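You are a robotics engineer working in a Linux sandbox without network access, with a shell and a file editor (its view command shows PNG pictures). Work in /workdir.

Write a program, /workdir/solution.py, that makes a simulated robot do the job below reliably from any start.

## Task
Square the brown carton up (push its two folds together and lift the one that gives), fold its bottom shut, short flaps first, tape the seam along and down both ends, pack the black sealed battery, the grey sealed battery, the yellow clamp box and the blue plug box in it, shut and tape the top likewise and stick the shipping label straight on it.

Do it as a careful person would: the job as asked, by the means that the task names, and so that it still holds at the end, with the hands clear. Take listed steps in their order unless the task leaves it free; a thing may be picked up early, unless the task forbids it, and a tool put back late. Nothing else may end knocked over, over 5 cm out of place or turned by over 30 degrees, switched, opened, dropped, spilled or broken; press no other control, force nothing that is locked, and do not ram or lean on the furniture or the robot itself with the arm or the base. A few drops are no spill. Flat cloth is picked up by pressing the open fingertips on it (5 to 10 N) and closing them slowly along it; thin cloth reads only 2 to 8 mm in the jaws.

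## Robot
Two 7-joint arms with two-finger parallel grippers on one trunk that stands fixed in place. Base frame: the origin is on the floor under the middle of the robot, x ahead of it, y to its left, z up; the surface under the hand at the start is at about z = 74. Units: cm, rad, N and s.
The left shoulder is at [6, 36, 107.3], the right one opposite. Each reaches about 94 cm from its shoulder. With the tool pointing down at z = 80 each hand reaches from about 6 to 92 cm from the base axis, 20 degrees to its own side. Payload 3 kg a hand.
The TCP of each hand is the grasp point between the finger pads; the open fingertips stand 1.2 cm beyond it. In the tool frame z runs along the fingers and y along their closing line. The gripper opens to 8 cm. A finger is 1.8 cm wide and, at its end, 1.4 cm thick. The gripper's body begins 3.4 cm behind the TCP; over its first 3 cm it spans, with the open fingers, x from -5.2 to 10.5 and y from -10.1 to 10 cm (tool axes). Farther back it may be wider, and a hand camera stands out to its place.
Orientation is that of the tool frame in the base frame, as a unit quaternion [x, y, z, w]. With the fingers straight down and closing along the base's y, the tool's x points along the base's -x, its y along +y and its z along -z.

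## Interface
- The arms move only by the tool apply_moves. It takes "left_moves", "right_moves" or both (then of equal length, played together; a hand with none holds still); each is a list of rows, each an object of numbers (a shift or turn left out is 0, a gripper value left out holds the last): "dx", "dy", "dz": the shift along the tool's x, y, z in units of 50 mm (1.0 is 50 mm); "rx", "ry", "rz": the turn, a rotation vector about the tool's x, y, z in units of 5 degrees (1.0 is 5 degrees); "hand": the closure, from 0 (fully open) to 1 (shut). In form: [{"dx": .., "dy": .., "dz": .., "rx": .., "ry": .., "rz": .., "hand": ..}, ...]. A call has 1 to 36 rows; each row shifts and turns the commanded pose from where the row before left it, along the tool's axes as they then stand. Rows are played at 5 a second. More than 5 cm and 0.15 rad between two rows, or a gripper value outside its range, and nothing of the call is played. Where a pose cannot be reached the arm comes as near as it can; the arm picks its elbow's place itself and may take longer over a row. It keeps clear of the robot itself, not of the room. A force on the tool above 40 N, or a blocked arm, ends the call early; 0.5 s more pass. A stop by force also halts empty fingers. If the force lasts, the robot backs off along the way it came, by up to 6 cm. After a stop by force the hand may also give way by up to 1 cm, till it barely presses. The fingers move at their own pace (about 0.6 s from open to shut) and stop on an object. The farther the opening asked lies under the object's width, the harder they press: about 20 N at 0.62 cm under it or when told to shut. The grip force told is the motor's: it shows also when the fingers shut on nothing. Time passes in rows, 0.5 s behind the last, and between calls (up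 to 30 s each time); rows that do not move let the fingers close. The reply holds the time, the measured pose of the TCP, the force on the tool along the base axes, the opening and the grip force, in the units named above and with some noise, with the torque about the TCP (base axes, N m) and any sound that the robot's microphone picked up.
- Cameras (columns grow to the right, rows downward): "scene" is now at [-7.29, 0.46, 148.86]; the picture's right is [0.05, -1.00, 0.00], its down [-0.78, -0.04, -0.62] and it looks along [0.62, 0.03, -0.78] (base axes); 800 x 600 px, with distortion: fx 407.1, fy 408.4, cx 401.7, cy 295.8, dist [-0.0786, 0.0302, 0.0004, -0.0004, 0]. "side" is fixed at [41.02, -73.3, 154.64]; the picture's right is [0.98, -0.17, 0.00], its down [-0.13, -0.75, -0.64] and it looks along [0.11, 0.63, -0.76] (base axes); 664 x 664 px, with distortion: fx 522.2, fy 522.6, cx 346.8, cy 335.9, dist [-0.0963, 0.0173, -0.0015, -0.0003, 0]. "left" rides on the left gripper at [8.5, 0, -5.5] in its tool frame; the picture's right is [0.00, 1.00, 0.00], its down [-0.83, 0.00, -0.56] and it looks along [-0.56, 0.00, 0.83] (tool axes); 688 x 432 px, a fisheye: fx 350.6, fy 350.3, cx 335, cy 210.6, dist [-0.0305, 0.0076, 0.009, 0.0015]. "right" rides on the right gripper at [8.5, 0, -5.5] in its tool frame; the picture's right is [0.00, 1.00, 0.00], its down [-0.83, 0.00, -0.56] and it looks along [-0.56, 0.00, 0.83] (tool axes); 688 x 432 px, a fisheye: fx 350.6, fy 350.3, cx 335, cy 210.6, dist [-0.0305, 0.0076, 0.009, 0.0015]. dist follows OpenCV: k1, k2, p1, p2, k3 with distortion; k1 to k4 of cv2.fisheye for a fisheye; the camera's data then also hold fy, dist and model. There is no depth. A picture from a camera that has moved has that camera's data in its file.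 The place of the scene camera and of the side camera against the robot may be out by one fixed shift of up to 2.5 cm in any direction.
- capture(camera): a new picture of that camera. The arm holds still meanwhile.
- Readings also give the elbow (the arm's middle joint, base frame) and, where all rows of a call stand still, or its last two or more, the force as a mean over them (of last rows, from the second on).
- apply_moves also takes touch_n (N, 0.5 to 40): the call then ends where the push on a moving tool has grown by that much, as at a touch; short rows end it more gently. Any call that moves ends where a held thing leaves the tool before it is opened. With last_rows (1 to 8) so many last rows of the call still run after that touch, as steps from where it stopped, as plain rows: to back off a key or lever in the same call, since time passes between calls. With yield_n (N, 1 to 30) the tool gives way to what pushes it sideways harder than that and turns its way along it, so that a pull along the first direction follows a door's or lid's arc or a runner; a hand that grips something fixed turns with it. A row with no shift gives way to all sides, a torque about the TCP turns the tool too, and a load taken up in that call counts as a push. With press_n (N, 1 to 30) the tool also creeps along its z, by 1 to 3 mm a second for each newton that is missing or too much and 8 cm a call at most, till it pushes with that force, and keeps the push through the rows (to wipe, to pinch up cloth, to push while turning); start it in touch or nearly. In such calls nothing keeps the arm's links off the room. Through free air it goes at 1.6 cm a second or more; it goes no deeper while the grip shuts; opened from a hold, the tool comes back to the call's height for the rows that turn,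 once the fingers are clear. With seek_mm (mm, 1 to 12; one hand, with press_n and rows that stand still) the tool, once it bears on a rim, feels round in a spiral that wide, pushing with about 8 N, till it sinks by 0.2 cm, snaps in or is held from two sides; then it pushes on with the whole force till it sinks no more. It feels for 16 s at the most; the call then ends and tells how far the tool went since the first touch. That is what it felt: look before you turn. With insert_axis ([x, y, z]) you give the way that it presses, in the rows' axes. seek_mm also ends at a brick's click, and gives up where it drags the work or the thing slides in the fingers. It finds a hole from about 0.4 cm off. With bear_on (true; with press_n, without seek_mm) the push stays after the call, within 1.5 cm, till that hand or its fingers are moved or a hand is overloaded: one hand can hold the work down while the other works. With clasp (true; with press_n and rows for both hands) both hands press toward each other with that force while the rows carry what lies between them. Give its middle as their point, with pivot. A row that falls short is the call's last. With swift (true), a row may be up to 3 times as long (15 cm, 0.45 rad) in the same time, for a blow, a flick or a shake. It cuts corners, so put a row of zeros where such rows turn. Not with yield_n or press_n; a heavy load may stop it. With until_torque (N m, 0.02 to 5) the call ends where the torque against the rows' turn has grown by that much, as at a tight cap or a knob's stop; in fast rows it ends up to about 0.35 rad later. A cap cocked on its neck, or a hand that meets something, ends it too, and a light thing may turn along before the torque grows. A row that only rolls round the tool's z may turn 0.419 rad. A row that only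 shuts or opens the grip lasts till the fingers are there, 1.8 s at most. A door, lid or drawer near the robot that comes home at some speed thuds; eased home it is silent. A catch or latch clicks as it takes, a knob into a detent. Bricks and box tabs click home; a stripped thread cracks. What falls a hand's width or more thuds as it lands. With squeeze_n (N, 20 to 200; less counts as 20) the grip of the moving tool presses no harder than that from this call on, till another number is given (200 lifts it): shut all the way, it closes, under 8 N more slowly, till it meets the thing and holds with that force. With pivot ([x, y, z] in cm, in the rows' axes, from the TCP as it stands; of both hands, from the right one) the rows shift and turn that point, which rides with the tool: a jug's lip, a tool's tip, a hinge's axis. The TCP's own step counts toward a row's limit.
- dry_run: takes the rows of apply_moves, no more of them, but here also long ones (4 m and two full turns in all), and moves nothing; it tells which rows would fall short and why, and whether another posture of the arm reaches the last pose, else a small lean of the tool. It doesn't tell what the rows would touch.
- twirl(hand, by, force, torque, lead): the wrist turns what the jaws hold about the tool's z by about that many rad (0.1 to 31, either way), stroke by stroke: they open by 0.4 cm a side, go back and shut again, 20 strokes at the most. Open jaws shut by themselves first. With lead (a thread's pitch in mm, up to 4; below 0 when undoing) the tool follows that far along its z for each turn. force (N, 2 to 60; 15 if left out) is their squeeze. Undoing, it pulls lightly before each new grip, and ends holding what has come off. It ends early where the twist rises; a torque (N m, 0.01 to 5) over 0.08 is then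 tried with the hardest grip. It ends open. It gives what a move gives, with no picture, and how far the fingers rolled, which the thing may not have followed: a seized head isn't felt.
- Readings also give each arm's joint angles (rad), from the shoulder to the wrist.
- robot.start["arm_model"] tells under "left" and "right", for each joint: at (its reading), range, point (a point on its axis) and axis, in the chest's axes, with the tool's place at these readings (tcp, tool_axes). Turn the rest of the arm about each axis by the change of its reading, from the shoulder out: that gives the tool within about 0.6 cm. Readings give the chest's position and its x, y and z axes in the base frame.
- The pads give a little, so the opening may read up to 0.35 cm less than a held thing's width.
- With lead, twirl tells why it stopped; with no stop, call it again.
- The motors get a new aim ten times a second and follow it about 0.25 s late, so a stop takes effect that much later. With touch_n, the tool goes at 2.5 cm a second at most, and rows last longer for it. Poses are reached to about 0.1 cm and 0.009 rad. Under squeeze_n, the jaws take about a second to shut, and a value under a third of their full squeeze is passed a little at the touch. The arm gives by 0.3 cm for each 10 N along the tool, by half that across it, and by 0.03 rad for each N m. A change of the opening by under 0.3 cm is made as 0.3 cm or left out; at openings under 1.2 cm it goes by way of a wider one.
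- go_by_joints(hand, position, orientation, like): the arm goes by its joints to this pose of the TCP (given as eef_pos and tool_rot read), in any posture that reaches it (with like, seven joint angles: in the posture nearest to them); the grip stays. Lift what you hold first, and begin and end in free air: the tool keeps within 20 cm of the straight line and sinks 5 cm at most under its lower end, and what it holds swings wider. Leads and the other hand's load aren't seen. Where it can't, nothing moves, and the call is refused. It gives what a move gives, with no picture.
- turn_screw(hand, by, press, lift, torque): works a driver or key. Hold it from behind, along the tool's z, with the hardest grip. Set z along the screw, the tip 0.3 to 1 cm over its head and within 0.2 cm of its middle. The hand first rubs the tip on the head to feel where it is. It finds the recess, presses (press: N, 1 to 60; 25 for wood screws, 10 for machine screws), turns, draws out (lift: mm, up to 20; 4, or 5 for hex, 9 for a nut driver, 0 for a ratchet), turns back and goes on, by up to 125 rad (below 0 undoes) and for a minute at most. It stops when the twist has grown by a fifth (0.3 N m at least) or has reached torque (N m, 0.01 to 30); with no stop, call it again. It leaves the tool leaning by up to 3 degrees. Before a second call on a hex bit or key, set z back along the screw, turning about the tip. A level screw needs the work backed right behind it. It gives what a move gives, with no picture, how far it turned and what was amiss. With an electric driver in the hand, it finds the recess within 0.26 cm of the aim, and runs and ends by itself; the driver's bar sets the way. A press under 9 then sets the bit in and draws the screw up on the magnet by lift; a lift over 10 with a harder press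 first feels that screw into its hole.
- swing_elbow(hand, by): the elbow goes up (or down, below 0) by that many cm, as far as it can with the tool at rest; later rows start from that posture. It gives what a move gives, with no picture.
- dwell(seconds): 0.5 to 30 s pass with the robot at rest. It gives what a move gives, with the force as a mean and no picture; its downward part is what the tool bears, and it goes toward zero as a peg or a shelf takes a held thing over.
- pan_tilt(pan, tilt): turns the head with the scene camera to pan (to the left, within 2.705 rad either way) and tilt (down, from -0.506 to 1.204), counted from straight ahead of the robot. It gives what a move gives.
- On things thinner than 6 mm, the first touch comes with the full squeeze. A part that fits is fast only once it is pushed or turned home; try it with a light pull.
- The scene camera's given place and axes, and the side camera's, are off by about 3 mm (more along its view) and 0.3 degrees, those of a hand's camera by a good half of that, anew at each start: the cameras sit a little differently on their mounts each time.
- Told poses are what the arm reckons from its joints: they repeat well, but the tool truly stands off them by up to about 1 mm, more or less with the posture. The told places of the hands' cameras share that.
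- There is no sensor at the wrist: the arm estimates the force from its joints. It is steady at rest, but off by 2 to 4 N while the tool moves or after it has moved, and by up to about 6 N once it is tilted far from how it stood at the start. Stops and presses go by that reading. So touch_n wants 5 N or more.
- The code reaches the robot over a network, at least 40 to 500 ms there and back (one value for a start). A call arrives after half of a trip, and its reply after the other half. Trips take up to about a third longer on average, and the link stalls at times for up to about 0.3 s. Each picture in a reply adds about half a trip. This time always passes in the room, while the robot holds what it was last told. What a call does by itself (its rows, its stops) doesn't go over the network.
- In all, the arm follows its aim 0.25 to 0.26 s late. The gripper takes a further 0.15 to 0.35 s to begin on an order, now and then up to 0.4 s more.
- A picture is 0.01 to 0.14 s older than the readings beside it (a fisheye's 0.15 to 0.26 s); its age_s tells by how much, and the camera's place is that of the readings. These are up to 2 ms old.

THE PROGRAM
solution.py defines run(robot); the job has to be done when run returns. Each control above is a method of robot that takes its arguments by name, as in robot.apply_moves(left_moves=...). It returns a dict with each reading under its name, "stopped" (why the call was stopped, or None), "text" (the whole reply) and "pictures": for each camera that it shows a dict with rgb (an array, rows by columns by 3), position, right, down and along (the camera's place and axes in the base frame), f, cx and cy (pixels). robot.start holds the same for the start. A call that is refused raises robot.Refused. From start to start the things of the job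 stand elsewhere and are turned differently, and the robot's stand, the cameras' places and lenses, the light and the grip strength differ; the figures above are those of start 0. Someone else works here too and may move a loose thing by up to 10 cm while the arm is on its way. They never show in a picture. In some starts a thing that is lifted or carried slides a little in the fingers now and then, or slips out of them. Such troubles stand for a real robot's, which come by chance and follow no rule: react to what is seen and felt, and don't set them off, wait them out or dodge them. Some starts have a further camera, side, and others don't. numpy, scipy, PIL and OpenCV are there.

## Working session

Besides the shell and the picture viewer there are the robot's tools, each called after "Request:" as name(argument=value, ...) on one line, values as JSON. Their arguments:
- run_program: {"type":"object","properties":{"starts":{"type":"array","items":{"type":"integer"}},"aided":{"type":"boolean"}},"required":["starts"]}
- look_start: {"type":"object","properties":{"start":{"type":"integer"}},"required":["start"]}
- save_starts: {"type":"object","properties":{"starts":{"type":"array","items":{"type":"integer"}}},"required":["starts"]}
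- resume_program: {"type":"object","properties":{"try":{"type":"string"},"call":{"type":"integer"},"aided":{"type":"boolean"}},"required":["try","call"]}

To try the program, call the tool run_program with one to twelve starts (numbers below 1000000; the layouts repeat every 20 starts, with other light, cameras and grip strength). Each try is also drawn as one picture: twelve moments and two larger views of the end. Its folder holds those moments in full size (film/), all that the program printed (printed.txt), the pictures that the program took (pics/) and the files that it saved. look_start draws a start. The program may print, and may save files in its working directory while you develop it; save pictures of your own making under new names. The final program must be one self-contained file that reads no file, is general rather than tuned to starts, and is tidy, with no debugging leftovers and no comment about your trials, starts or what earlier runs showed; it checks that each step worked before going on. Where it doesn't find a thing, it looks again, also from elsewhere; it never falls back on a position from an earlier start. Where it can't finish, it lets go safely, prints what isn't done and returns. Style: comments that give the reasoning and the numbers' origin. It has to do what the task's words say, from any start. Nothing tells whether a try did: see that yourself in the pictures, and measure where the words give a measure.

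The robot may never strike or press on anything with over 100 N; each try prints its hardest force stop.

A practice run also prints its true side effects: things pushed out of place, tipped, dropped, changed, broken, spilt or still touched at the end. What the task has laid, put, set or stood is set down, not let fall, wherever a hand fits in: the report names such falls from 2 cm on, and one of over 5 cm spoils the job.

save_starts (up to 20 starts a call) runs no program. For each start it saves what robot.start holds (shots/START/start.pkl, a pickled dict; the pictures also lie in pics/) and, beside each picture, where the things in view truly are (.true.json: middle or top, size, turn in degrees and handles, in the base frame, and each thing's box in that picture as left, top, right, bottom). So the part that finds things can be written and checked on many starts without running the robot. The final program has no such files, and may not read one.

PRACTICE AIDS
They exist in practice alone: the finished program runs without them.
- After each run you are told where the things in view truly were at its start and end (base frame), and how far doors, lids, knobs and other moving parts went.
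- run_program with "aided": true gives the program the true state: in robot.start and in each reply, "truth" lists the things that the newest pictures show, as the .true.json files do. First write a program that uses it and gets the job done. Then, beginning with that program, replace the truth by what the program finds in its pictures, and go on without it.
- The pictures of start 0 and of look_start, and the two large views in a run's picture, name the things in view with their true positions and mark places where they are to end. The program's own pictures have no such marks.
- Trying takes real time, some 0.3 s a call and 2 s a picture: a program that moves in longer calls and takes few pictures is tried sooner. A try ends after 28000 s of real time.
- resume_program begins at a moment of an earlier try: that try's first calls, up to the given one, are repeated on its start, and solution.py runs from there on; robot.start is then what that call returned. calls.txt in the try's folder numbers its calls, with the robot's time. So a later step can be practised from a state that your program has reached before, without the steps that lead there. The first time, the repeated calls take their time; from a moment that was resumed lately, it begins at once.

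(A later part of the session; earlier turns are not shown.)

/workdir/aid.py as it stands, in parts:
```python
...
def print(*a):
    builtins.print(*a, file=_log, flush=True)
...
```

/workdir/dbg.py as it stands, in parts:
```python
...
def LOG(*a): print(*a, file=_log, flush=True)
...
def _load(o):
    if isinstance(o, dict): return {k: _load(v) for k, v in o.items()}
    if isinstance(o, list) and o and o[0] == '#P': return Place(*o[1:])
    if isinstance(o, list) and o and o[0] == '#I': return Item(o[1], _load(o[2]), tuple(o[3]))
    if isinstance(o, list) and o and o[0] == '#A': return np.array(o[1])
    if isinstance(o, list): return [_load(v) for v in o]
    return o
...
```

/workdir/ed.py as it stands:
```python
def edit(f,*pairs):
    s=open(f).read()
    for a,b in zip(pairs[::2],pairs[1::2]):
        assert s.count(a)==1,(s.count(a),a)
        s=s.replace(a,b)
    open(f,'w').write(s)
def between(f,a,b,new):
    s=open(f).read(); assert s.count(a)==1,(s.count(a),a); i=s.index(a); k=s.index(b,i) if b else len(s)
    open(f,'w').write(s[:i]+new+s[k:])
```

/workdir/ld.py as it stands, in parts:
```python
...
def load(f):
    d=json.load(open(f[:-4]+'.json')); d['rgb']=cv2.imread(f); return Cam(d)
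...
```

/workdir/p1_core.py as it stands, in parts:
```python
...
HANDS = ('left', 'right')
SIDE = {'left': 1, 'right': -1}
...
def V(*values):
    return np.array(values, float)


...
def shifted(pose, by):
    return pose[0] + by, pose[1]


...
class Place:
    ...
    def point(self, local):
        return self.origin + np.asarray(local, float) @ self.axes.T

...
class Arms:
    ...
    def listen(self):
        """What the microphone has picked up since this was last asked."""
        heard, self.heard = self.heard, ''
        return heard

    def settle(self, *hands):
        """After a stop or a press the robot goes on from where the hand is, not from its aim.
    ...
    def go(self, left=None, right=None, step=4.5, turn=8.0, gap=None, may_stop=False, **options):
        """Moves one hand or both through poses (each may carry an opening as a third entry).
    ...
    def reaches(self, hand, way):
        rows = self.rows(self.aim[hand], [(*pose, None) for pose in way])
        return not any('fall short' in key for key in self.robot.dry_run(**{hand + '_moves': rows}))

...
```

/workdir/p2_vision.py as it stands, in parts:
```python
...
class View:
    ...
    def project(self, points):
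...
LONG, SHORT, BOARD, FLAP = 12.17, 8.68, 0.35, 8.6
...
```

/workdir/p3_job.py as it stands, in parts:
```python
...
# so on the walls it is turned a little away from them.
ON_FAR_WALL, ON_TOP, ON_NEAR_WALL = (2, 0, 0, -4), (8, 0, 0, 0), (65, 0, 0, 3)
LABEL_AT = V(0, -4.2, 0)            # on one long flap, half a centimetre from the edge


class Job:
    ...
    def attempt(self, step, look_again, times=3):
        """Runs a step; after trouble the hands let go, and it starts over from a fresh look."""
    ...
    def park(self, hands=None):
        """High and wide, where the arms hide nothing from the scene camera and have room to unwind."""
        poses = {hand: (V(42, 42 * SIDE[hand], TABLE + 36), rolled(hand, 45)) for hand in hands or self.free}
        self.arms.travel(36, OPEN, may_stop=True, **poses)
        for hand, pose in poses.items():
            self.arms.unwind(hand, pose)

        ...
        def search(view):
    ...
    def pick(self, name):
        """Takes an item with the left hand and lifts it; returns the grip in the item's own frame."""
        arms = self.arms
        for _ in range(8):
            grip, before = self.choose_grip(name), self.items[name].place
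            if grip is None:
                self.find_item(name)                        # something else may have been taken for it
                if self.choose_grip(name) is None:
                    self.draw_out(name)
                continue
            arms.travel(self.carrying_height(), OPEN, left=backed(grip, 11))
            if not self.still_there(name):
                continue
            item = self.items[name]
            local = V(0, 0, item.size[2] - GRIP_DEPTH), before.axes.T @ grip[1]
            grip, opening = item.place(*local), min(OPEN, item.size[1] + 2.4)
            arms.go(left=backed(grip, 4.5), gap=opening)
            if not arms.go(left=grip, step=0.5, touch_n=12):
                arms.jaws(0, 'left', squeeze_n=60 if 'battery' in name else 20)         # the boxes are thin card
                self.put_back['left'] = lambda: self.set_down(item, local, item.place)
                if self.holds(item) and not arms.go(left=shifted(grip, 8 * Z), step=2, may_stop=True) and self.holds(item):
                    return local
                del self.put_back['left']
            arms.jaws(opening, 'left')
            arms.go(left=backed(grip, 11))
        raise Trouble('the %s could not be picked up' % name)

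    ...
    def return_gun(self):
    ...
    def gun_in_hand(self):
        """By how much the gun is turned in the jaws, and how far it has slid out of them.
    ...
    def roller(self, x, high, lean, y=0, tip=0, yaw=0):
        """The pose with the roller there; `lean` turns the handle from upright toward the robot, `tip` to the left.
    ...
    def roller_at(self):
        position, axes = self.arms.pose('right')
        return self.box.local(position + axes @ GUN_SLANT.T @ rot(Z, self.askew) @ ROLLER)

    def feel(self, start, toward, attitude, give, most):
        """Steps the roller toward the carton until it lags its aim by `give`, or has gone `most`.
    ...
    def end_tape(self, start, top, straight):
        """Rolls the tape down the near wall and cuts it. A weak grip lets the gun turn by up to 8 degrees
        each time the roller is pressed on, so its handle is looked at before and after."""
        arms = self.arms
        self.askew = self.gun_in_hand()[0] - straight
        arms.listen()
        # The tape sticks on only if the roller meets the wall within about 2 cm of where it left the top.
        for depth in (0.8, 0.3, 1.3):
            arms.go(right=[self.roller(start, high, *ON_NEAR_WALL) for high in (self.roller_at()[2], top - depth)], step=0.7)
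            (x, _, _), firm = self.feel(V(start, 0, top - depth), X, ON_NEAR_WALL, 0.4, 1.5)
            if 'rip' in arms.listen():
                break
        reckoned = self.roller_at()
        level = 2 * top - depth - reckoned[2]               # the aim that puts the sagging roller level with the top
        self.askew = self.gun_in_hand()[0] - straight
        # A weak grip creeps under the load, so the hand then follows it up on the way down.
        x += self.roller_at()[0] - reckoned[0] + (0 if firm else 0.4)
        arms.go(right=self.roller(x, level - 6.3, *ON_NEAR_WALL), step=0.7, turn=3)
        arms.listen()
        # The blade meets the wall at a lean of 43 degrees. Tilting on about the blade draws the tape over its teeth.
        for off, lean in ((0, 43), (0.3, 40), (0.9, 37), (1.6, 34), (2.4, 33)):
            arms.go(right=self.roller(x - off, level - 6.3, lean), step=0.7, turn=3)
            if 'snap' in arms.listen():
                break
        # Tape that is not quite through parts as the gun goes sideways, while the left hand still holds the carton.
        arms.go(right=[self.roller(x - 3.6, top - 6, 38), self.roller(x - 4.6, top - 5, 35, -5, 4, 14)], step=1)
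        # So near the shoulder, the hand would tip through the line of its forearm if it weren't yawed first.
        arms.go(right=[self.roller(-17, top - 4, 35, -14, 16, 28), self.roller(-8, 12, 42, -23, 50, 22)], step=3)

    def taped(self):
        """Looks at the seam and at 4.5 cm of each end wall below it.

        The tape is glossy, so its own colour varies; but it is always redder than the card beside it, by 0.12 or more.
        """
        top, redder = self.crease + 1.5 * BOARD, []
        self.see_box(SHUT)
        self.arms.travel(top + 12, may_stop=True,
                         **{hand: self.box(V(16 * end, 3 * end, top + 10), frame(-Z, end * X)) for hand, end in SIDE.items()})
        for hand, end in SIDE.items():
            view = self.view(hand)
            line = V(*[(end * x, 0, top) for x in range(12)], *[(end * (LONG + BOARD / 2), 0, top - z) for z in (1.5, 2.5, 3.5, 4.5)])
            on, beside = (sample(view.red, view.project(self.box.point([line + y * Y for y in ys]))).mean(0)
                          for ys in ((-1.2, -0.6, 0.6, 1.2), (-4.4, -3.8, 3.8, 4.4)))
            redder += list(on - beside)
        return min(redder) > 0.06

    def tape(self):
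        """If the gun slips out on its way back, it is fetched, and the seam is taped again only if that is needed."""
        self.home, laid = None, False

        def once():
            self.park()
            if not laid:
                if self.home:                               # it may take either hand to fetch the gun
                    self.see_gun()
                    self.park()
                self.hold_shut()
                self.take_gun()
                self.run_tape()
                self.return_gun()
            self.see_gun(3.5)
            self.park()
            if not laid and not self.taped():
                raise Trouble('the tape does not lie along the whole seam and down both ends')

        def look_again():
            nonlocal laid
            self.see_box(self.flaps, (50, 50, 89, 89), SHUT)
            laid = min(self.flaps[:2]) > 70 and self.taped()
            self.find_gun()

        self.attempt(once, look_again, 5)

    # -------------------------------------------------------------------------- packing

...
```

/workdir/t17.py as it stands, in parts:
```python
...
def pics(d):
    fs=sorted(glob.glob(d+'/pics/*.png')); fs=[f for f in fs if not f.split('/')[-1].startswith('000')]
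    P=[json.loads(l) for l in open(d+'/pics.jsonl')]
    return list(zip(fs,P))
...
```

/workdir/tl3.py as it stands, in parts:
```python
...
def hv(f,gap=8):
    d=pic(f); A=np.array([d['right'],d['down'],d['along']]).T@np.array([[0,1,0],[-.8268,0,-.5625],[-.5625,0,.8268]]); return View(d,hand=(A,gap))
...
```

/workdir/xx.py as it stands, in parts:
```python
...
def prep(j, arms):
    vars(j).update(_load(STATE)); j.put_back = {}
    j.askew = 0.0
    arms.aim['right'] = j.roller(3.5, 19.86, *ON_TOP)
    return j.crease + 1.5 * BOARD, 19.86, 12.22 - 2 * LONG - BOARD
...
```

```bash
cd /workdir && grep -n "end_tape\|run_tape:1120" runs/140_start225/log.txt | cut -c1-150 | tail -9; python3 tl3.py 140 138 | awk '{$1=$1};1' | sed 's/_start/ /; s/ends at//' | paste - - - - | cut -c1-170; sed -n 470,483p p3_job.py
```

```text
236: 391.1 end_tape:1153 R[28.2,1.3,103.6] F[-1,-1,-2] g2.2/35N  J[-0.0,-0.5,0.7,2.9,2.0,1.3,0.1]  
237: 393.4 end_tape:1155 R[31.9,-8.8,95.6] F[1,0,-3] g2.2/35N  J[-0.2,-0.6,0.9,2.8,1.3,1.0,0.2] snap 
480: 808.6 run_tape:1120 R[32.8,6.7,99.2] F[1,-2,6] g2.2/35N  J[0.0,-0.1,0.8,2.7,2.4,1.1,-0.4] rip, rip, rip, rip 
481: 812.6 run_tape:1120 R[24.2,5.8,93.3] F[2,-1,-2] g2.2/35N  J[0.1,0.0,0.9,2.9,2.6,1.3,-1.0] rip 
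484: 813.8 end_tape:1136 R[24.2,5.8,93.7] F[0,0,-3] g2.2/35N  J[0.1,0.0,0.9,2.9,2.6,1.3,-1.0]  
490: 818.2 end_tape:1145 R[25.1,5.8,88.6] F[-5,0,-2] g2.2/34N  J[0.0,0.4,0.8,2.8,2.5,1.3,-1.2] rip, snap, rip 
491: 820.8 end_tape:1149 R[30.0,6.6,93.2] F[-4,-2,-3] g2.2/35N  J[-0.0,0.1,0.9,2.7,2.4,1.1,-0.6] snap 
492: 823.2 end_tape:1153 R[27.6,0.9,95.2] F[1,-1,-3] g2.2/34N  J[-0.1,-0.1,0.8,2.8,2.0,1.3,-0.2]  
493: 825.4 end_tape:1155 R[31.8,-9.3,95.6] F[-0,0,-3] g2.2/34N  J[-0.2,-0.6,0.9,2.8,1.3,1.0,0.2]  
140 224 bottom far  [6.2]	140 224 bottom near  [6.9]	140 224 top far  [1.8 2.2 2.4 2.6 2.7 3.2 3.9 4. ]	140 224 top near  []
140 224 top far  [1.8 1.9 2.7]	140 224 top near  []	140 224 top far  [4.3 4.7]	140 224 top near  []
140 224 top far  [4.3 4.7]	140 224 top near  []	140 224 top far  [4.2 4.6]	140 224 top near  []
140 225 bottom far  [6.7]	140 225 bottom near  [5.8]	140 225 top far  []	140 225 top near  []
140 226 bottom far  [6.1]	140 226 bottom near  [6.1]	140 226 top far  []	140 226 top near  []
140 227 bottom far  [5.7]	140 227 bottom near  [6.]	140 227 top far  []	140 227 top near  []
140 228 bottom far  [6.2]	140 228 bottom near  [5.9]	140 228 top far  []	140 228 top near  []
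140 229 bottom far  [6.]	140 229 bottom near  [6.4]	140 229 top far  []	140 229 top near  []
140 230 bottom far  [6.2]	140 230 bottom near  [6.2]	140 230 top far  []	140 230 top near  []
140 231 bottom far  [5.7]	140 231 bottom near  [2.1 2.4 3. 3.3 3.7 4.1 4.4 5. 5.8 6. 6.9 7. 8. 8.1]	140 231 bottom far  [5.8]	140 231 bottom near  [1.8 2.3 2.6 2.8 3.1 3.
140 231 bottom far  [6.]	140 231 bottom near  [2.1 5.4 5.6 6.5 7. 7.4 7.6 8.2 9.2]	140 231 bottom far  [5.7]	140 231 bottom near  [2.3]
140 231 bottom far  [5.8]	140 231 bottom near  [2.3]	140 231 bottom far  [6.]	140 231 bottom near  [2.3]
140 252 bottom far  [6.3]	140 252 bottom near  [6.1]	140 252 top far  []	140 252 top near  []
140 254 bottom far  [5.7]	140 254 bottom near  [6.6]	140 254 top far  []	140 254 top near  []
140 256 bottom far  [6.4]	140 256 bottom near  [6.3]	140 256 top far  []	140 256 top near  []
140 259 bottom far  [6.1]	140 259 bottom near  [6.4]	140 259 top far  []	140 259 top near  []
138 220 bottom far  [6.6]	138 220 bottom near  [6.5]	138 220 top far  []	138 220 top near  []
138 221 bottom far  [5.9]	138 221 bottom near  [6.1]	138 221 top far  []	138 221 top near  []
138 222 bottom far  [5.9]	138 222 bottom near  [6.8]	138 222 top far  []	138 222 top near  []
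138 223 bottom far  [6.2]	138 223 bottom near  [6.3]	138 223 top far  []	138 223 top near  []
138 232 bottom far  [6.3]	138 232 bottom near  [6.9]	138 232 top far  []	138 232 top near  []
138 233 bottom far  [5.6]	138 233 bottom near  [6.5]	138 233 top far  []	138 233 top near  []
138 234 bottom far  [6.5]	138 234 bottom near  [6.1]	138 234 top far  []	138 234 top near  []
138 235 bottom far  [6.]	138 235 bottom near  [6.1]	138 235 top far  []	138 235 top near  []
138 236 bottom far  [5.8]	138 236 bottom near  [6.8]	138 236 top far  []	138 236 top near  []
138 237 bottom far  [6.2]	138 237 bottom near  [6.6]	138 237 top far  []	138 237 top near  []
138 238 bottom far  [6.3]	138 238 bottom near  [5.9]	138 238 top far  []	138 238 top near  []
138 239 bottom far  [6.]	138 239 bottom near  [6.3]		
    def choose_station(self):
        """Both arms work best 52 cm ahead and a little to the left; the fixtures may ask for more."""
        fixtures = self.fixtures()

        def first_clear(places, room):
            rooms = [min(1.0, clearance(place.point(room), fixtures)) for place in places]
            return places[int(np.argmax(rooms))]

        xs = [x for x in (52, 51, 50, 49, 48) if x > self.edges[0] + 14] or [self.edges[0] + 14]
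        self.station = first_clear([Place(x, y, 0) for y in range(7, 15) for x in xs], WORKING_ROOM)
        # Squaring takes 32 cm to the left, and beyond that the goods need 17 cm of table.
        first = int(np.clip(self.edges[3] - 49, 5, 13))
        self.start = first_clear([Place(self.station.x, y, -90) for y in range(first, 26)], SQUARING_ROOM)
```

```bash
cd /workdir && python3 - <<'E'
exec(open('tl3.py').read().split("for pre in")[0])
rows=[]
for pre in ['140_start225','140_start227','140_start229','140_start230','140_start224','138_start232']:
    d='runs/'+pre
    P=[json.loads(l) for l in open(d+'/pics.jsonl')]; F=sorted(glob.glob(d+'/pics/*.png'),key=lambda f:int(os.path.basename(f).split('_')[0]))[-len(P):]
    L=[(f,p) for f,p in zip(F,P) if p['at'].startswith('taped')][-2:]; col=[]
    for f,p in L:
        st=_load(p['state']); box=st['box']; top=st['crease']+1.5*BOARD; end=SIDE[p['cam'][0]]; v=hv(f)
        g=V(*[[(end*(LONG+BOARD/2),y,z) for y in np.arange(-5,5,.04)] for z in np.arange(top+.5,-.5,-.04)])
        uv=v.project(box.point(g)).astype(np.float32)
        col.append(cv2.convertScaleAbs(cv2.remap(cv2.imread(f),uv[...,0],uv[...,1],cv2.INTER_CUBIC),alpha=2))
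    print(top); rows.append(np.vstack([c[:275] for c in col]))
cv2.imwrite('v/a.png',np.hstack(rows))
E
```

```text
10.475
10.475
10.475
10.475
10.475
10.475
```

View /workdir/v/a.png

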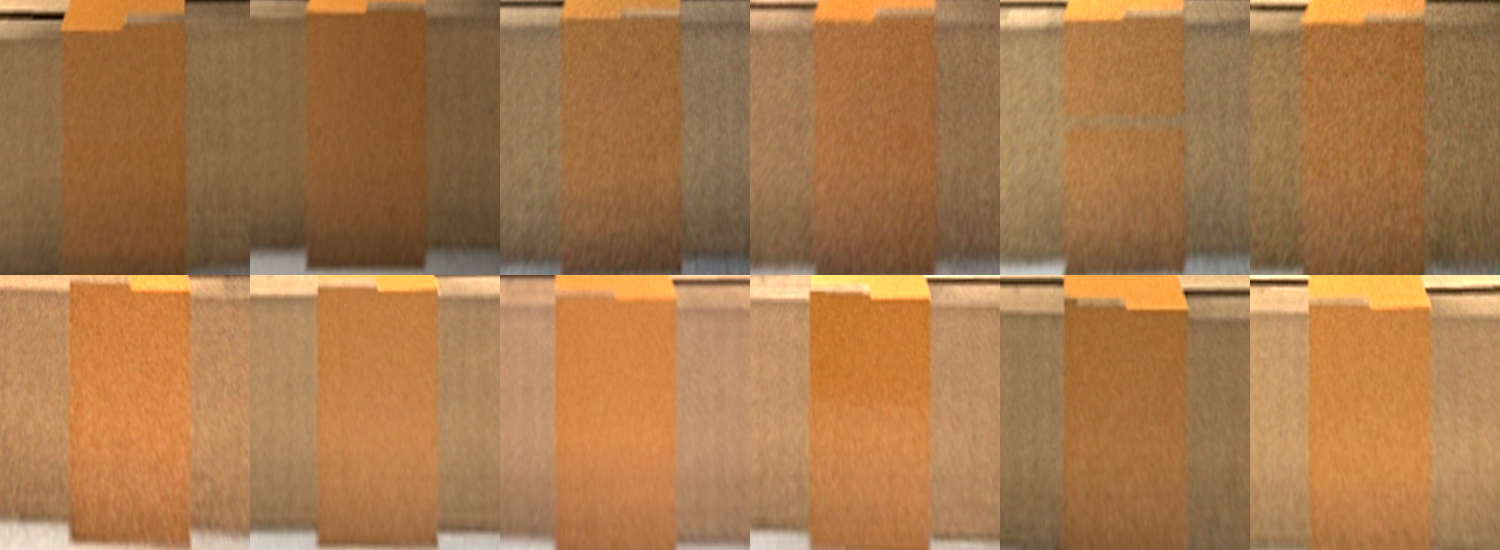

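```bash
cd /workdir && cp p3_job.py v/p3_140.py && cat > e1.py <<'E'
from ed import *
edit('p3_job.py',
'''ON_FAR_WALL, ON_TOP, ON_NEAR_WALL = (2, 0, 0, -4), (8, 0, 0, 0), (65, 0, 0, 3)
''','''ON_FAR_WALL, ON_TOP, ON_NEAR_WALL = (2, 0, 0, -4), (8, 0, 0, 0), (65, 0, 0, 3)
ENDWISE = (78, 0, 0, 3)             # the near wall then pushes on a lever of 6.6 cm, not 10, but the arm is cramped
''',
'''        arms = self.arms
        self.askew = self.gun_in_hand()[0] - straight
        arms.listen()
        # The tape sticks on only if the roller meets the wall within about 2 cm of where it left the top.
        for depth in (0.8, 0.3, 1.3):
            arms.go(right=[self.roller(start, high, *ON_NEAR_WALL) for high in (self.roller_at()[2], top - depth)], step=0.7)
            (x, _, _), firm = self.feel(V(start, 0, top - depth), X, ON_NEAR_WALL, 0.4, 1.5)
            if 'rip' in arms.listen():
                break
''','''        arms = self.arms
        self.askew = self.gun_in_hand()[0] - straight
        arms.listen()
        room = arms.reaches('right', [self.roller(start, top - depth, *ENDWISE) for depth in (0, 3, 6.3)])
        strong = arms.now['right_finger_force'] > 25        # less is prised open by the 5 N that the roller needs
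        # The tape sticks on only if the roller meets the wall within about 2 cm of where it left the top.
        for depth, endwise in ((0.8, not strong), (0.3, True), (1.3, True)):
            attitude = ENDWISE if endwise and room else ON_NEAR_WALL
            arms.go(right=[self.roller(start, high, *attitude) for high in (self.roller_at()[2], top - depth)], step=0.7, turn=3)
            (x, _, _), firm = self.feel(V(start, 0, top - depth), X, attitude, 0.4, 1.5)
            if 'rip' in arms.listen():
                break
''',
'''level - 6.3, *ON_NEAR_WALL), step=0.7, turn=3)''','''level - 6.3, *attitude), step=0.7, turn=3)''')
E
PYTHONPATH=. python3 e1.py; cat > xa.py <<'E'
def experiment(j, arms):
    top, high, near = prep(j, arms); LOG('       > take_gun')
    arms.go(right=[j.roller(-5, high - 0.05, 22), j.roller(near, high - 0.25, 55), j.roller(near - 1.0, high - 0.3, 60),
                       j.roller(near - 1.8, high - 1.0, *ON_NEAR_WALL), j.roller(near - 2.0, top - 1.2, *ON_NEAR_WALL)], step=0.7, turn=3)
    j.end_tape(near - 1.9, top, 1.8)
    arms.settle('left')
    arms.go(left=[shifted(arms.aim['left'], by) for by in (5 * Z, 8 * Z + 12 * Y)], step=3)
    j.free = HANDS; j.return_gun(); j.park(); print(j.taped())
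E
./mkx xa.py; python3 - <<'E'
import pickle,glob
s=pickle.load(open(sorted(glob.glob('/workdir/shots/*/start.pkl'))[0],'rb'))
print([[round(x,2) for x in j['range']] for j in s['arm_model']['right']['joints']] if 'joints' in s['arm_model']['right'] else s['arm_model']['right'])
E
grep -h "> choose_station" runs/1[34][08]_*/log.txt | awk '{print $3,$4}' | sort | uniq -c
```

```text
try 140_start231 call 136
{'at': [0.08779, 0.07191, 0.01082, 2.11482, -0.00087, 0.95452, 0.09896], 'range': [[-2.86234, 2.86234], [-1.72788, 1.72788], [-2.86234, 2.86234], [0.10472, 3.03687], [-2.86234, 2.86234], [-0.57596, 3.12414], [-3.64774, 2.07694]], 'point': [[6.0, -36.0, 0.0], [6.0, -36.0, 0.0], [8.26, -35.8, 31.52], [16.45, -34.99, 30.93], [52.38, -31.42, 15.48], [52.38, -31.42, 15.48], [61.15, -30.55, 4.78]], 'axis': [[0.0, 0.0, 1.0], [-0.0877, 0.9961, 0.0], [0.0715, 0.0063, 0.9974], [-0.0985, 0.9951, 0.0008], [0.8123, 0.0809, -0.5776], [-0.099, 0.9951, 0.0001], [0.0005, 0.0001, -1.0]], 'slides': [False, False, False, False, False, False, False], 'tcp': [61.15, -30.55, -5.22], 'tool_axes': [[-1.0, -0.0003, -0.0005], [-0.0003, 1.0, 0.0001], [0.0005, 0.0001, -1.0]]}
     11 ((48.0, 7.0,
      3 ((48.0, 8.0,
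      3 ((51.0, 7.0,
     96 ((52.0, 7.0,
      3 ((52.0, 8.0,
```

Request:
resume_program(try="140_start231", call=176)

```text
start 231: the program ran to its end; ended at 436 s after 34 calls; force stops 0; side effects: none; picture: runs/145_start231/film.png
truly, at the start (base frame, cm): brown carton middle [43.7, 6.8, 74.2], turned -93.0 degrees; black sealed battery middle [67.1, 30.3, 76.9], turned 137.0 degrees; brown carton inside top [39.2, 7.0, 82.8], turned -93.0 degrees; grey sealed battery middle [50.6, 23.6, 76.9], turned -164.0 degrees; yellow clamp box middle [66.5, 14.9, 76.0], turned -17.0 degrees; blue plug box middle [42.3, 37.5, 76.2], turned 81.0 degrees; shipping label middle [62.0, -25.7, 81.5], turned -76.0 degrees; brown carton back wall middle [42.9, -10.2, 75.2], turned to 178.0 degrees (shut 90.0, open 0.0); brown carton back bottom flap middle [33.6, -9.8, 75.2], turned to 0.0 degrees (shut 90.0, open 0.0); brown carton back top flap middle [52.3, -10.6, 75.2], turned to 0.0 degrees (shut 90.0, open 0.0); brown carton left wall middle [43.9, 10.3, 74.9], turned to 2.0 degrees (shut 90.0, open 0.0); brown carton front bottom flap middle [34.3, 7.2, 74.2], turned to 0.0 degrees (shut 90.0, open 0.0); brown carton left bottom flap middle [34.9, 10.7, 74.9], turned to 0.0 degrees (shut 90.0, open 0.0); brown carton front top flap middle [53.1, 6.4, 74.2], turned to 0.0 degrees (shut 90.0, open 0.0); brown carton left top flap middle [52.8, 9.9, 74.9], turned to 0.0 degrees (shut 90.0, open 0.0); red tape gun middle [39.5, -35.6, 76.9], turned 35.0 degrees
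truly, at the end (base frame, cm): brown carton middle [52.1, 16.1, 87.6], turned 180.0 degrees; black sealed battery middle [73.0, 31.1, 76.9], turned 90.0 degrees; brown carton inside top [52.1, 7.5, 92.1], turned 180.0 degrees; grey sealed battery middle [69.1, 51.1, 76.9], turned 90.0 degrees; yellow clamp box middle [58.1, 54.0, 76.0], turned 0.0 degrees; blue plug box middle [71.1, 41.1, 76.2], turned 90.0 degrees; shipping label middle [62.0, -25.7, 81.5], turned -76.0 degrees; brown carton right bottom flap middle [44.0, 7.4, 92.3], turned to 90.0 degrees (shut 90.0, open 0.0); brown carton left bottom flap middle [59.7, 7.6, 92.3], turned to 90.0 degrees (shut 90.0, open 0.0); brown carton right wall middle [39.6, 7.5, 87.6], turned to 88.4 degrees (shut 90.0, open 0.0); brown carton left wall middle [64.0, 7.4, 87.6], turned to 88.4 degrees (shut 90.0, open 0.0); brown carton back bottom flap middle [51.6, 3.1, 92.7], turned to 90.1 degrees (shut 90.0, open 0.0); brown carton front bottom flap middle [52.1, 11.8, 92.7], turned to 90.2 degrees (shut 90.0, open 0.0); brown carton back wall middle [51.6, -1.2, 87.6], turned to 91.6 degrees (shut 90.0, open 0.0); brown carton right top flap middle [39.6, 7.5, 78.7], turned to -0.0 degrees (shut 90.0, open 0.0); brown carton left top flap middle [64.0, 7.4, 78.7], turned to 0.0 degrees (shut 90.0, open 0.0)
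truly, parts that move: brown carton back wall turns from 90 (shut) to 0 (open) degrees: 178 at the start, 91.6 to 178 on the way, 91.6 at the end; brown carton back bottom flap turns from 90 (shut) to 0 (open) degrees: 0 at the start, 0 to 90.3 on the way, 90.1 at the end; brown carton back top flap turns from 90 (shut) to 0 (open) degrees: 0 at the start, 0 to 2.2 on the way, 1.5 at the end; brown carton left wall turns from 90 (shut) to 0 (open) degrees: 2 at the start, 2 to 88.4 on the way, 88.4 at the end; brown carton front bottom flap turns from 90 (shut) to 0 (open) degrees: 0 at the start, 0 to 90.3 on the way, 90.2 at the end; brown carton left bottom flap turns from 90 (shut) to 0 (open) degrees: 0 at the start, 0 to 90 on the way, 90 at the end; brown carton front top flap turns from 90 (shut) to 0 (open) degrees: 0 at the start, 0 to 1 on the way, 0.8 at the end; brown carton left top flap turns from 90 (shut) to 0 (open) degrees: 0 at the start, 0 to 0 on the way, 0 at the end
True
```

```bash
cd /workdir && head -32 runs/145_start231/log.txt | cut -c1-150; python3 tl3.py 145
```

```text
       > take_gun
 385.1 experiment:1518 R[32.3,7.4,107.5] F[-1,3,-0] g2.3/20N  rip, rip, rip, rip 
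 389.3 experiment:1518 R[23.2,6.5,101.5] F[-2,2,-6] g2.2/19N  rip 
 389.3 gun_in_han:1011 PIC ['right']
       > gun_in_hand [1.8 0. ]
       > reaches (True, array([22.,  6., 93.]), array([ 0.1,  1. , -0. ]))
 391.6 end_tape:1140 R[21.4,6.3,98.6] F[-1,3,-4] g2.2/20N  J[-1.3,0.2,2.3,2.9,2.7,1.1,-1.3]  
 392.6 feel:1048 R[21.9,6.3,98.5] F[-2,2,-4] g2.2/19N   
 393.5 feel:1048 R[22.2,6.3,98.5] F[-7,2,-4] g2.2/20N  rip 
 394.3 feel:1048 R[22.5,6.3,98.5] F[-8,2,-2] g2.2/19N   
 395.1 feel:1048 R[22.7,6.3,98.5] F[-7,2,-2] g2.3/19N  rip 
       > feel (array([-12.87,   0.  ,  18.02]), np.False_, array([-1.329e+01, -1.000e-02,  1.776e+01]))
 395.1 gun_in_han:1011 PIC ['right']
       > gun_in_hand [4. 0.]
 397.4 end_tape:1149 R[22.9,6.3,93.3] F[-4,2,-2] g2.4/20N  J[-1.2,-0.1,2.3,2.9,2.7,1.4,-1.2] rip 
 401.0 end_tape:1153 R[29.6,7.3,101.3] F[-1,3,-4] g2.4/19N  J[-1.3,0.3,2.2,2.7,2.4,0.9,-0.6]  
 401.9 end_tape:1153 R[30.1,7.3,101.8] F[-2,1,-4] g2.4/19N  J[-1.3,0.3,2.2,2.7,2.4,0.8,-0.5]  
 402.9 end_tape:1153 R[30.3,7.4,102.2] F[-3,2,-5] g2.4/19N  J[-1.3,0.3,2.2,2.7,2.4,0.8,-0.5]  
 403.7 end_tape:1153 R[30.5,7.4,102.6] F[-2,0,-5] g2.4/19N  J[-1.3,0.3,2.2,2.7,2.4,0.8,-0.4]  
 404.4 end_tape:1153 R[29.9,7.3,102.7] F[-1,2,-5] g2.4/19N  J[-1.3,0.3,2.2,2.7,2.4,0.8,-0.4]  
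 406.8 end_tape:1157 R[27.3,1.6,103.5] F[-2,1,-3] g2.4/20N  J[-1.4,0.6,2.2,2.8,1.8,0.6,-0.2]  
 409.0 end_tape:1159 R[31.3,-8.6,95.4] F[-0,2,-3] g2.2/20N  J[-1.9,0.5,2.6,2.9,0.7,0.4,0.5] snap 
 410.9 experiment:1522 L[49.8,26.1,101.8] F[-1,-1,0] g8.0   
 412.2 return_gun:996 R[37.8,-13.4,92.5] F[-1,0,-5] g2.2/20N  J[-1.9,0.3,2.5,2.9,0.5,0.4,0.4]  
 412.2 gun_in_han:1011 PIC ['right']
       > gun_in_hand [2.5 0. ]
 414.9 return_gun:998 R[38.0,-38.7,88.2] F[-2,0,-3] g2.2/19N  J[-2.1,0.4,1.9,2.7,-0.1,0.9,-1.1]  
 418.0 return_gun:999 R[38.1,-38.7,77.5] F[0,1,-2] g2.2/20N  J[-0.5,0.3,0.4,3.0,0.0,-0.2,-0.8]  
 419.3 return_gun:1000 R[38.1,-38.7,77.1] F[-1,1,-2] g2.2/20N  J[-0.6,0.3,0.4,3.0,-0.0,-0.2,-0.8]  !! row 3 (right hand): TOUCH
 420.5 return_gun:1001 L[49.8,26.1,101.8] F[-1,1,-0] g8.0 R[38.1,-38.7,77.1] F[-1,1,1] g3.6  J[0.3,-0.2,-0.3,2.5,0.8,1.0,-2.0][-0.6,0.3,0.4,3.0,-0.0,-
 423.3 return_gun:1003 R[37.2,-39.4,89.0] F[-1,2,-2] g3.6  J[-1.0,-0.6,1.1,3.0,1.1,0.7,-1.5]  
 426.7 park:136 L[41.9,42.1,109.4] F[1,-0,-0] g8.0 R[42.3,-42.0,110.0] F[-0,1,0] g8.0  J[-0.1,-0.6,-0.0,2.6,-0.0,1.2,-0.9][-1.0,-0.8,0.7,2.5,0.5,1.3,-
145_start231 bottom far  ends at [5.7]
145_start231 bottom near ends at [6.2]
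```

```bash
cd /workdir && n=$(grep -n "> take_gun" runs/140_start224/log.txt | cut -d: -f1 | tr '\n' ' '); echo $n; for k in $(echo $n | cut -d' ' -f2,3); do sed -n "$((k-7)),$((k+24))p" runs/140_start224/log.txt | grep -v "take_gun:\|PIC" | cut -c1-120; echo; done; k=$(grep -n "> take_gun" runs/140_start231/log.txt | cut -d: -f1 | sed -n 2p);  sed -n "$((k)),$((k+42))p" runs/140_start231/log.txt | grep -v "take_gun:\|PIC" | cut -c1-100; grep "see_box" runs/140_start224/log.txt | tail -12 | cut -c1-100
```

```text
224 522 649 775
       > refine [ 43.6 -41.9  33. ] fit 1.00
       > refine [ 43.6 -41.9  33. ] fit 1.00
       > take_gun ((43.6, -41.9, 33.0 deg), None)
       > gun_in_hand [0.6 0. ]
 872.3 start_tape:1059 R[42.3,-44.8,88.4] F[-2,-0,-3] g2.2/21N   
 878.6 start_tape:1061 R[70.0,6.6,94.6] F[0,-2,-2] g2.2/22N   
       > gun_in_hand [-0.8  0. ]
 879.8 feel:1047 R[69.6,6.6,94.6] F[0,-2,-4] g2.2/22N   
 880.6 feel:1047 R[69.4,6.6,94.6] F[0,-1,-3] g2.2/22N   
 881.7 feel:1047 R[69.1,6.5,94.5] F[-2,-1,-2] g2.2/22N   
 882.6 feel:1047 R[68.8,6.6,94.6] F[1,-2,-1] g2.2/22N   
 883.5 feel:1047 R[68.5,6.6,94.5] F[0,-3,-1] g2.2/21N   
 884.3 feel:1047 R[68.2,6.6,94.6] F[2,-2,-3] g2.2/21N   
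       > feel (array([13.46,  0.  ,  3.47]), np.True_, array([13.76,  0.04,  3.38]))
 885.2 feel:1047 R[67.9,6.5,94.6] F[4,-1,-2] g2.2/22N   
 886.1 feel:1047 R[67.7,6.5,94.6] F[4,-0,-2] g2.2/22N  rip 
 887.0 feel:1047 R[67.5,6.6,94.6] F[4,-2,-2] g2.2/21N   
 887.8 feel:1047 R[67.4,6.6,94.5] F[4,-0,-1] g2.2/21N   
       > feel (array([12.56,  0.  ,  3.47]), np.False_, array([13.07,  0.07,  3.35]))
 889.7 start_tape:1072 R[67.3,6.6,98.0] F[4,-3,-2] g2.3/22N   
 893.4 start_tape:1079 R[64.8,6.8,103.6] F[-0,-1,-2] g2.2/22N   
 894.3 feel:1047 R[64.8,6.9,103.2] F[-0,-2,-2] g2.2/22N   
 895.2 feel:1047 R[64.8,6.9,103.0] F[0,-1,4] g2.2/21N  snap, rip 
 896.1 feel:1047 R[64.8,6.8,103.0] F[1,-2,10] g2.2/22N   
       > feel (array([11.86,  0.  , 11.41]), np.True_, array([11.98,  0.05, 11.69]))

       > refine [ 43.5 -42.   32.7] fit 1.00
       > refine [ 43.5 -42.   32.7] fit 1.00
       > take_gun ((43.5, -42.0, 32.7 deg), None)
       > gun_in_hand [0.8 0. ]
1035.2 start_tape:1059 R[42.0,-45.0,88.5] F[1,0,-3] g2.2/21N   
1041.7 start_tape:1061 R[70.1,6.6,94.7] F[-1,-2,-2] g2.2/21N   
       > gun_in_hand [-1.2  0. ]
1043.0 feel:1047 R[69.7,6.6,94.7] F[-1,-2,-3] g2.2/21N   
1043.9 feel:1047 R[69.3,6.6,94.8] F[2,-1,-2] g2.2/21N   
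1044.8 feel:1047 R[69.0,6.5,94.7] F[-1,-1,-4] g2.2/22N   
1045.7 feel:1047 R[68.6,6.6,94.7] F[0,-1,-3] g2.2/22N   
1046.6 feel:1047 R[68.3,6.5,94.7] F[2,-3,-3] g2.2/21N   
       > feel (array([13.46,  0.  ,  3.47]), np.True_, array([13.74,  0.  ,  3.52]))
1047.5 feel:1047 R[68.0,6.5,94.8] F[4,-0,-2] g2.2/22N   
1048.4 feel:1047 R[67.8,6.5,94.8] F[3,-1,-2] g2.2/21N   
1049.2 feel:1047 R[67.6,6.5,94.7] F[5,-2,-2] g2.2/21N  rip 
1050.1 feel:1047 R[67.5,6.5,94.7] F[5,-1,-2] g2.2/22N   
       > feel (array([12.56,  0.  ,  3.47]), np.False_, array([13.09, -0.08,  3.5 ]))
1052.0 start_tape:1072 R[67.3,6.5,98.1] F[3,-2,-3] g2.3/22N  snap, rip 
1055.7 start_tape:1079 R[64.8,6.8,103.6] F[-1,-1,-2] g2.2/21N  rip 
1056.6 feel:1047 R[64.8,6.8,103.3] F[-0,-0,-1] g2.2/21N   
1057.5 feel:1047 R[64.8,6.8,103.1] F[-1,-2,-3] g2.2/22N   
1058.4 feel:1047 R[64.8,6.8,103.0] F[1,-2,1] g2.2/22N  rip 
       > feel (array([11.84,  0.  , 11.44]), np.True_, array([11.82,  0.05, 11.72]))
1061.5 run_tape:1111 R[56.4,6.7,103.0] F[0,-1,5] g2.2/21N  J[0.3,0.3,0.2,2.1,1.8,1.0,0.6] rip, rip 

       > take_gun ((39.8, -35.2, 34.4 deg), None)
       > gun_in_hand [1.8 0. ]
 509.4 start_tape:1059 R[38.3,-38.5,88.5] F[-2,2,-4] g2.2/20N   
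 515.5 start_tape:1061 R[69.7,7.8,103.0] F[-1,2,-5] g2.2/19N   
       > gun_in_hand [1.8 0. ]
 516.5 feel:1047 R[69.4,7.8,103.0] F[-1,2,-3] g2.2/19N   
 517.2 feel:1047 R[69.1,7.9,103.0] F[-1,1,-5] g2.2/20N   
 518.1 feel:1047 R[68.8,7.8,103.0] F[-3,1,-3] g2.2/19N   
 518.9 feel:1047 R[68.6,7.8,103.0] F[-1,2,-4] g2.2/19N   
 519.7 feel:1047 R[68.3,7.8,103.0] F[-1,2,-4] g2.2/20N   
 520.5 feel:1047 R[68.2,7.8,103.0] F[-0,0,-4] g2.2/20N   
 521.3 feel:1047 R[68.0,7.8,103.0] F[1,-0,-4] g2.2/20N   
       > feel (array([13.41,  0.  , 11.82]), np.True_, array([13.55, -0.  , 11.82]))
 522.0 feel:1047 R[67.5,7.8,103.0] F[2,2,-4] g2.2/19N   
 523.0 feel:1047 R[67.2,7.8,103.0] F[2,1,-4] g2.3/20N   
 523.8 feel:1047 R[67.2,7.8,103.0] F[2,1,-4] g2.2/19N   
       > feel (array([12.51,  0.  , 11.82]), np.False_, array([12.81, -0.02, 11.79]))
 525.5 start_tape:1072 R[67.0,7.7,106.4] F[1,1,-4] g2.3/20N   
 527.7 start_tape:1075 R[68.0,7.7,102.9] F[2,3,-4] g2.2/20N   
 528.7 feel:1047 R[67.4,7.8,102.9] F[2,3,-5] g2.2/20N   
 529.6 feel:1047 R[66.9,7.7,103.0] F[2,0,-4] g2.3/20N   
 530.6 feel:1047 R[66.4,7.7,103.0] F[2,0,-5] g2.4/20N   
 531.4 feel:1047 R[66.3,7.7,103.0] F[2,2,-4] g2.4/19N   
       > feel (array([11.61,  0.  , 11.82]), np.False_, array([11.93, -0.12, 11.82]))
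 533.1 start_tape:1072 R[66.1,7.7,106.4] F[1,0,-3] g2.4/19N   
 535.7 start_tape:1075 R[68.0,7.8,103.0] F[-1,0,-5] g2.2/19N   
 536.9 feel:1047 R[67.1,7.8,103.0] F[2,3,-4] g2.2/20N   
 537.8 feel:1047 R[66.5,7.7,103.0] F[1,3,-7] g2.3/20N   
 538.8 feel:1047 R[65.8,7.8,103.0] F[2,3,-5] g2.4/20N   
 539.7 feel:1047 R[65.3,7.8,103.1] F[3,3,-4] g2.5/19N   
       > feel (array([10.71,  0.  , 11.82]), np.False_, array([11.05, -0.  , 11.87]))
 541.5 start_tape:1072 R[65.2,7.7,106.4] F[2,2,-4] g2.5/20N   
 544.3 start_tape:1075 R[68.0,7.8,103.0] F[2,2,-4] g2.2/19N   
TROUBLE Trouble('the tape does not take hold') ['attempt:118', 'once:1186', 'run_tape:1109', 'start_
 545.0 let_go:110 L[44.7,7.2,94.3] F[-3,0,18] g8.0 R[67.9,7.8,103.0] F[2,2,-4] g2.2/19N   
 546.2 let_go:111 L[42.8,9.8,98.8] F[1,1,-1] g8.0   
 549.2 park:135 L[42.0,42.1,109.5] F[0,-0,-0] g8.0  J[-0.0,-0.6,-0.1,2.6,-0.1,1.2,-0.9]  
 554.9 return_gun:995 R[38.4,-13.6,92.6] F[-1,1,-4] g2.2/19N  J[-0.4,-0.4,1.0,2.8,1.2,0.8,-0.0]  
       > gun_in_hand [2.2 0. ]
 557.6 return_gun:997 R[38.2,-38.6,88.3] F[-0,2,-3] g2.2/20N  J[-0.7,-0.1,0.5,2.7,0.4,0.9,-1.5]  
       > see_box ((52.1, 6.9, -0.2 deg), array([  2., -43.,   1.,  -1.]), '')
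       > see_box ((52.1, 7.0, -0.2 deg), array([56., 52., 89., 89.]), '')
       > see_box ((52.1, 6.9, -0.3 deg), array([90., 87., 90., 90.]), '')
       > see_box ((52.1, 6.9, -0.1 deg), array([90., 90., 90., 90.]), '')
       > see_box ((52.1, 6.9, -0.0 deg), array([90., 90., 90., 90.]), '')
       > see_box ((52.1, 6.9, 0.0 deg), array([90., 90., 90., 90.]), '')
       > see_box ((52.2, 6.8, -0.2 deg), array([90., 88., 90., 90.]), '')
       > see_box ((52.3, 6.8, -0.0 deg), array([90., 90., 90., 90.]), '')
       > see_box ((52.2, 6.8, -0.0 deg), array([90., 90., 90., 90.]), '')
       > see_box ((52.2, 6.8, 0.0 deg), array([90., 90., 90., 90.]), '')
       > see_box ((52.3, 6.7, -0.1 deg), array([90., 88., 90., 90.]), '')
       > see_box ((52.3, 6.8, 0.1 deg), array([90., 90., 90., 90.]), '')
```

```bash
cd /workdir && python3 - <<'E'
import glob,re,collections
C=collections.Counter()
for f in sorted(glob.glob('runs/140_*/log.txt')+glob.glob('runs/138_*/log.txt')):
    L=open(f).read().split('\n'); seq=[]
    for i,l in enumerate(L):
        m=re.search(r'start_tape:(\d+) R\[(.*?)\].*?/(\d+)N(.*)',l)
        if m and '> feel' in L[i-1] and 'start_tape' in L[i+1]:
            z=float(m[2].split(',')[2]); C['top' if z<102 else 'bottom', m[4].strip(), 'then', re.search(r'N(.*)',L[i+1])[1].strip()]+=1
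for k,v in sorted(C.items()): print(v,k)
E
```

```text
9 ('bottom', '', 'then', '')
26 ('bottom', 'rip', 'then', 'rip')
3 ('top', '', 'then', '')
18 ('top', 'rip, snap, rip', 'then', 'rip')
5 ('top', 'snap, rip', 'then', 'rip')
```

```bash
cd /workdir && cat > e1.py <<'E'
from ed import *
edit('p3_job.py',
'''        arms.listen()
        for give, most in ((0.3, 0.9), (0.5, 1.8), (0.7, 2.7)):
            far = self.feel(touching, -X, ON_FAR_WALL, give, most)[0][0]
''','''        for give, most in ((0.3, 0.9), (0.5, 1.8), (0.7, 2.7), (0.7, 2.7)):
            far = self.feel(touching, -X, ON_FAR_WALL, give, most)[0][0]
            arms.listen()
''',
'''Looks at the seam and at 4.5 cm of each end wall below it.''','''Looks at the seam and at 4 cm of each end wall below it, which is nearly half of the shut carton's height.''',
'''for z in (1.5, 2.5, 3.5, 4.5)])''','''for z in (1.6, 2.4, 3.2, 4.0)])''',
'''        self.attempt(once, look_again, 5)

    # -------------------------------------------------------------------------- packing''','''        self.attempt(once, look_again, 6)

    # -------------------------------------------------------------------------- packing''')
E
PYTHONPATH=. python3 e1.py; ./mk
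```

```text
(no output)
```

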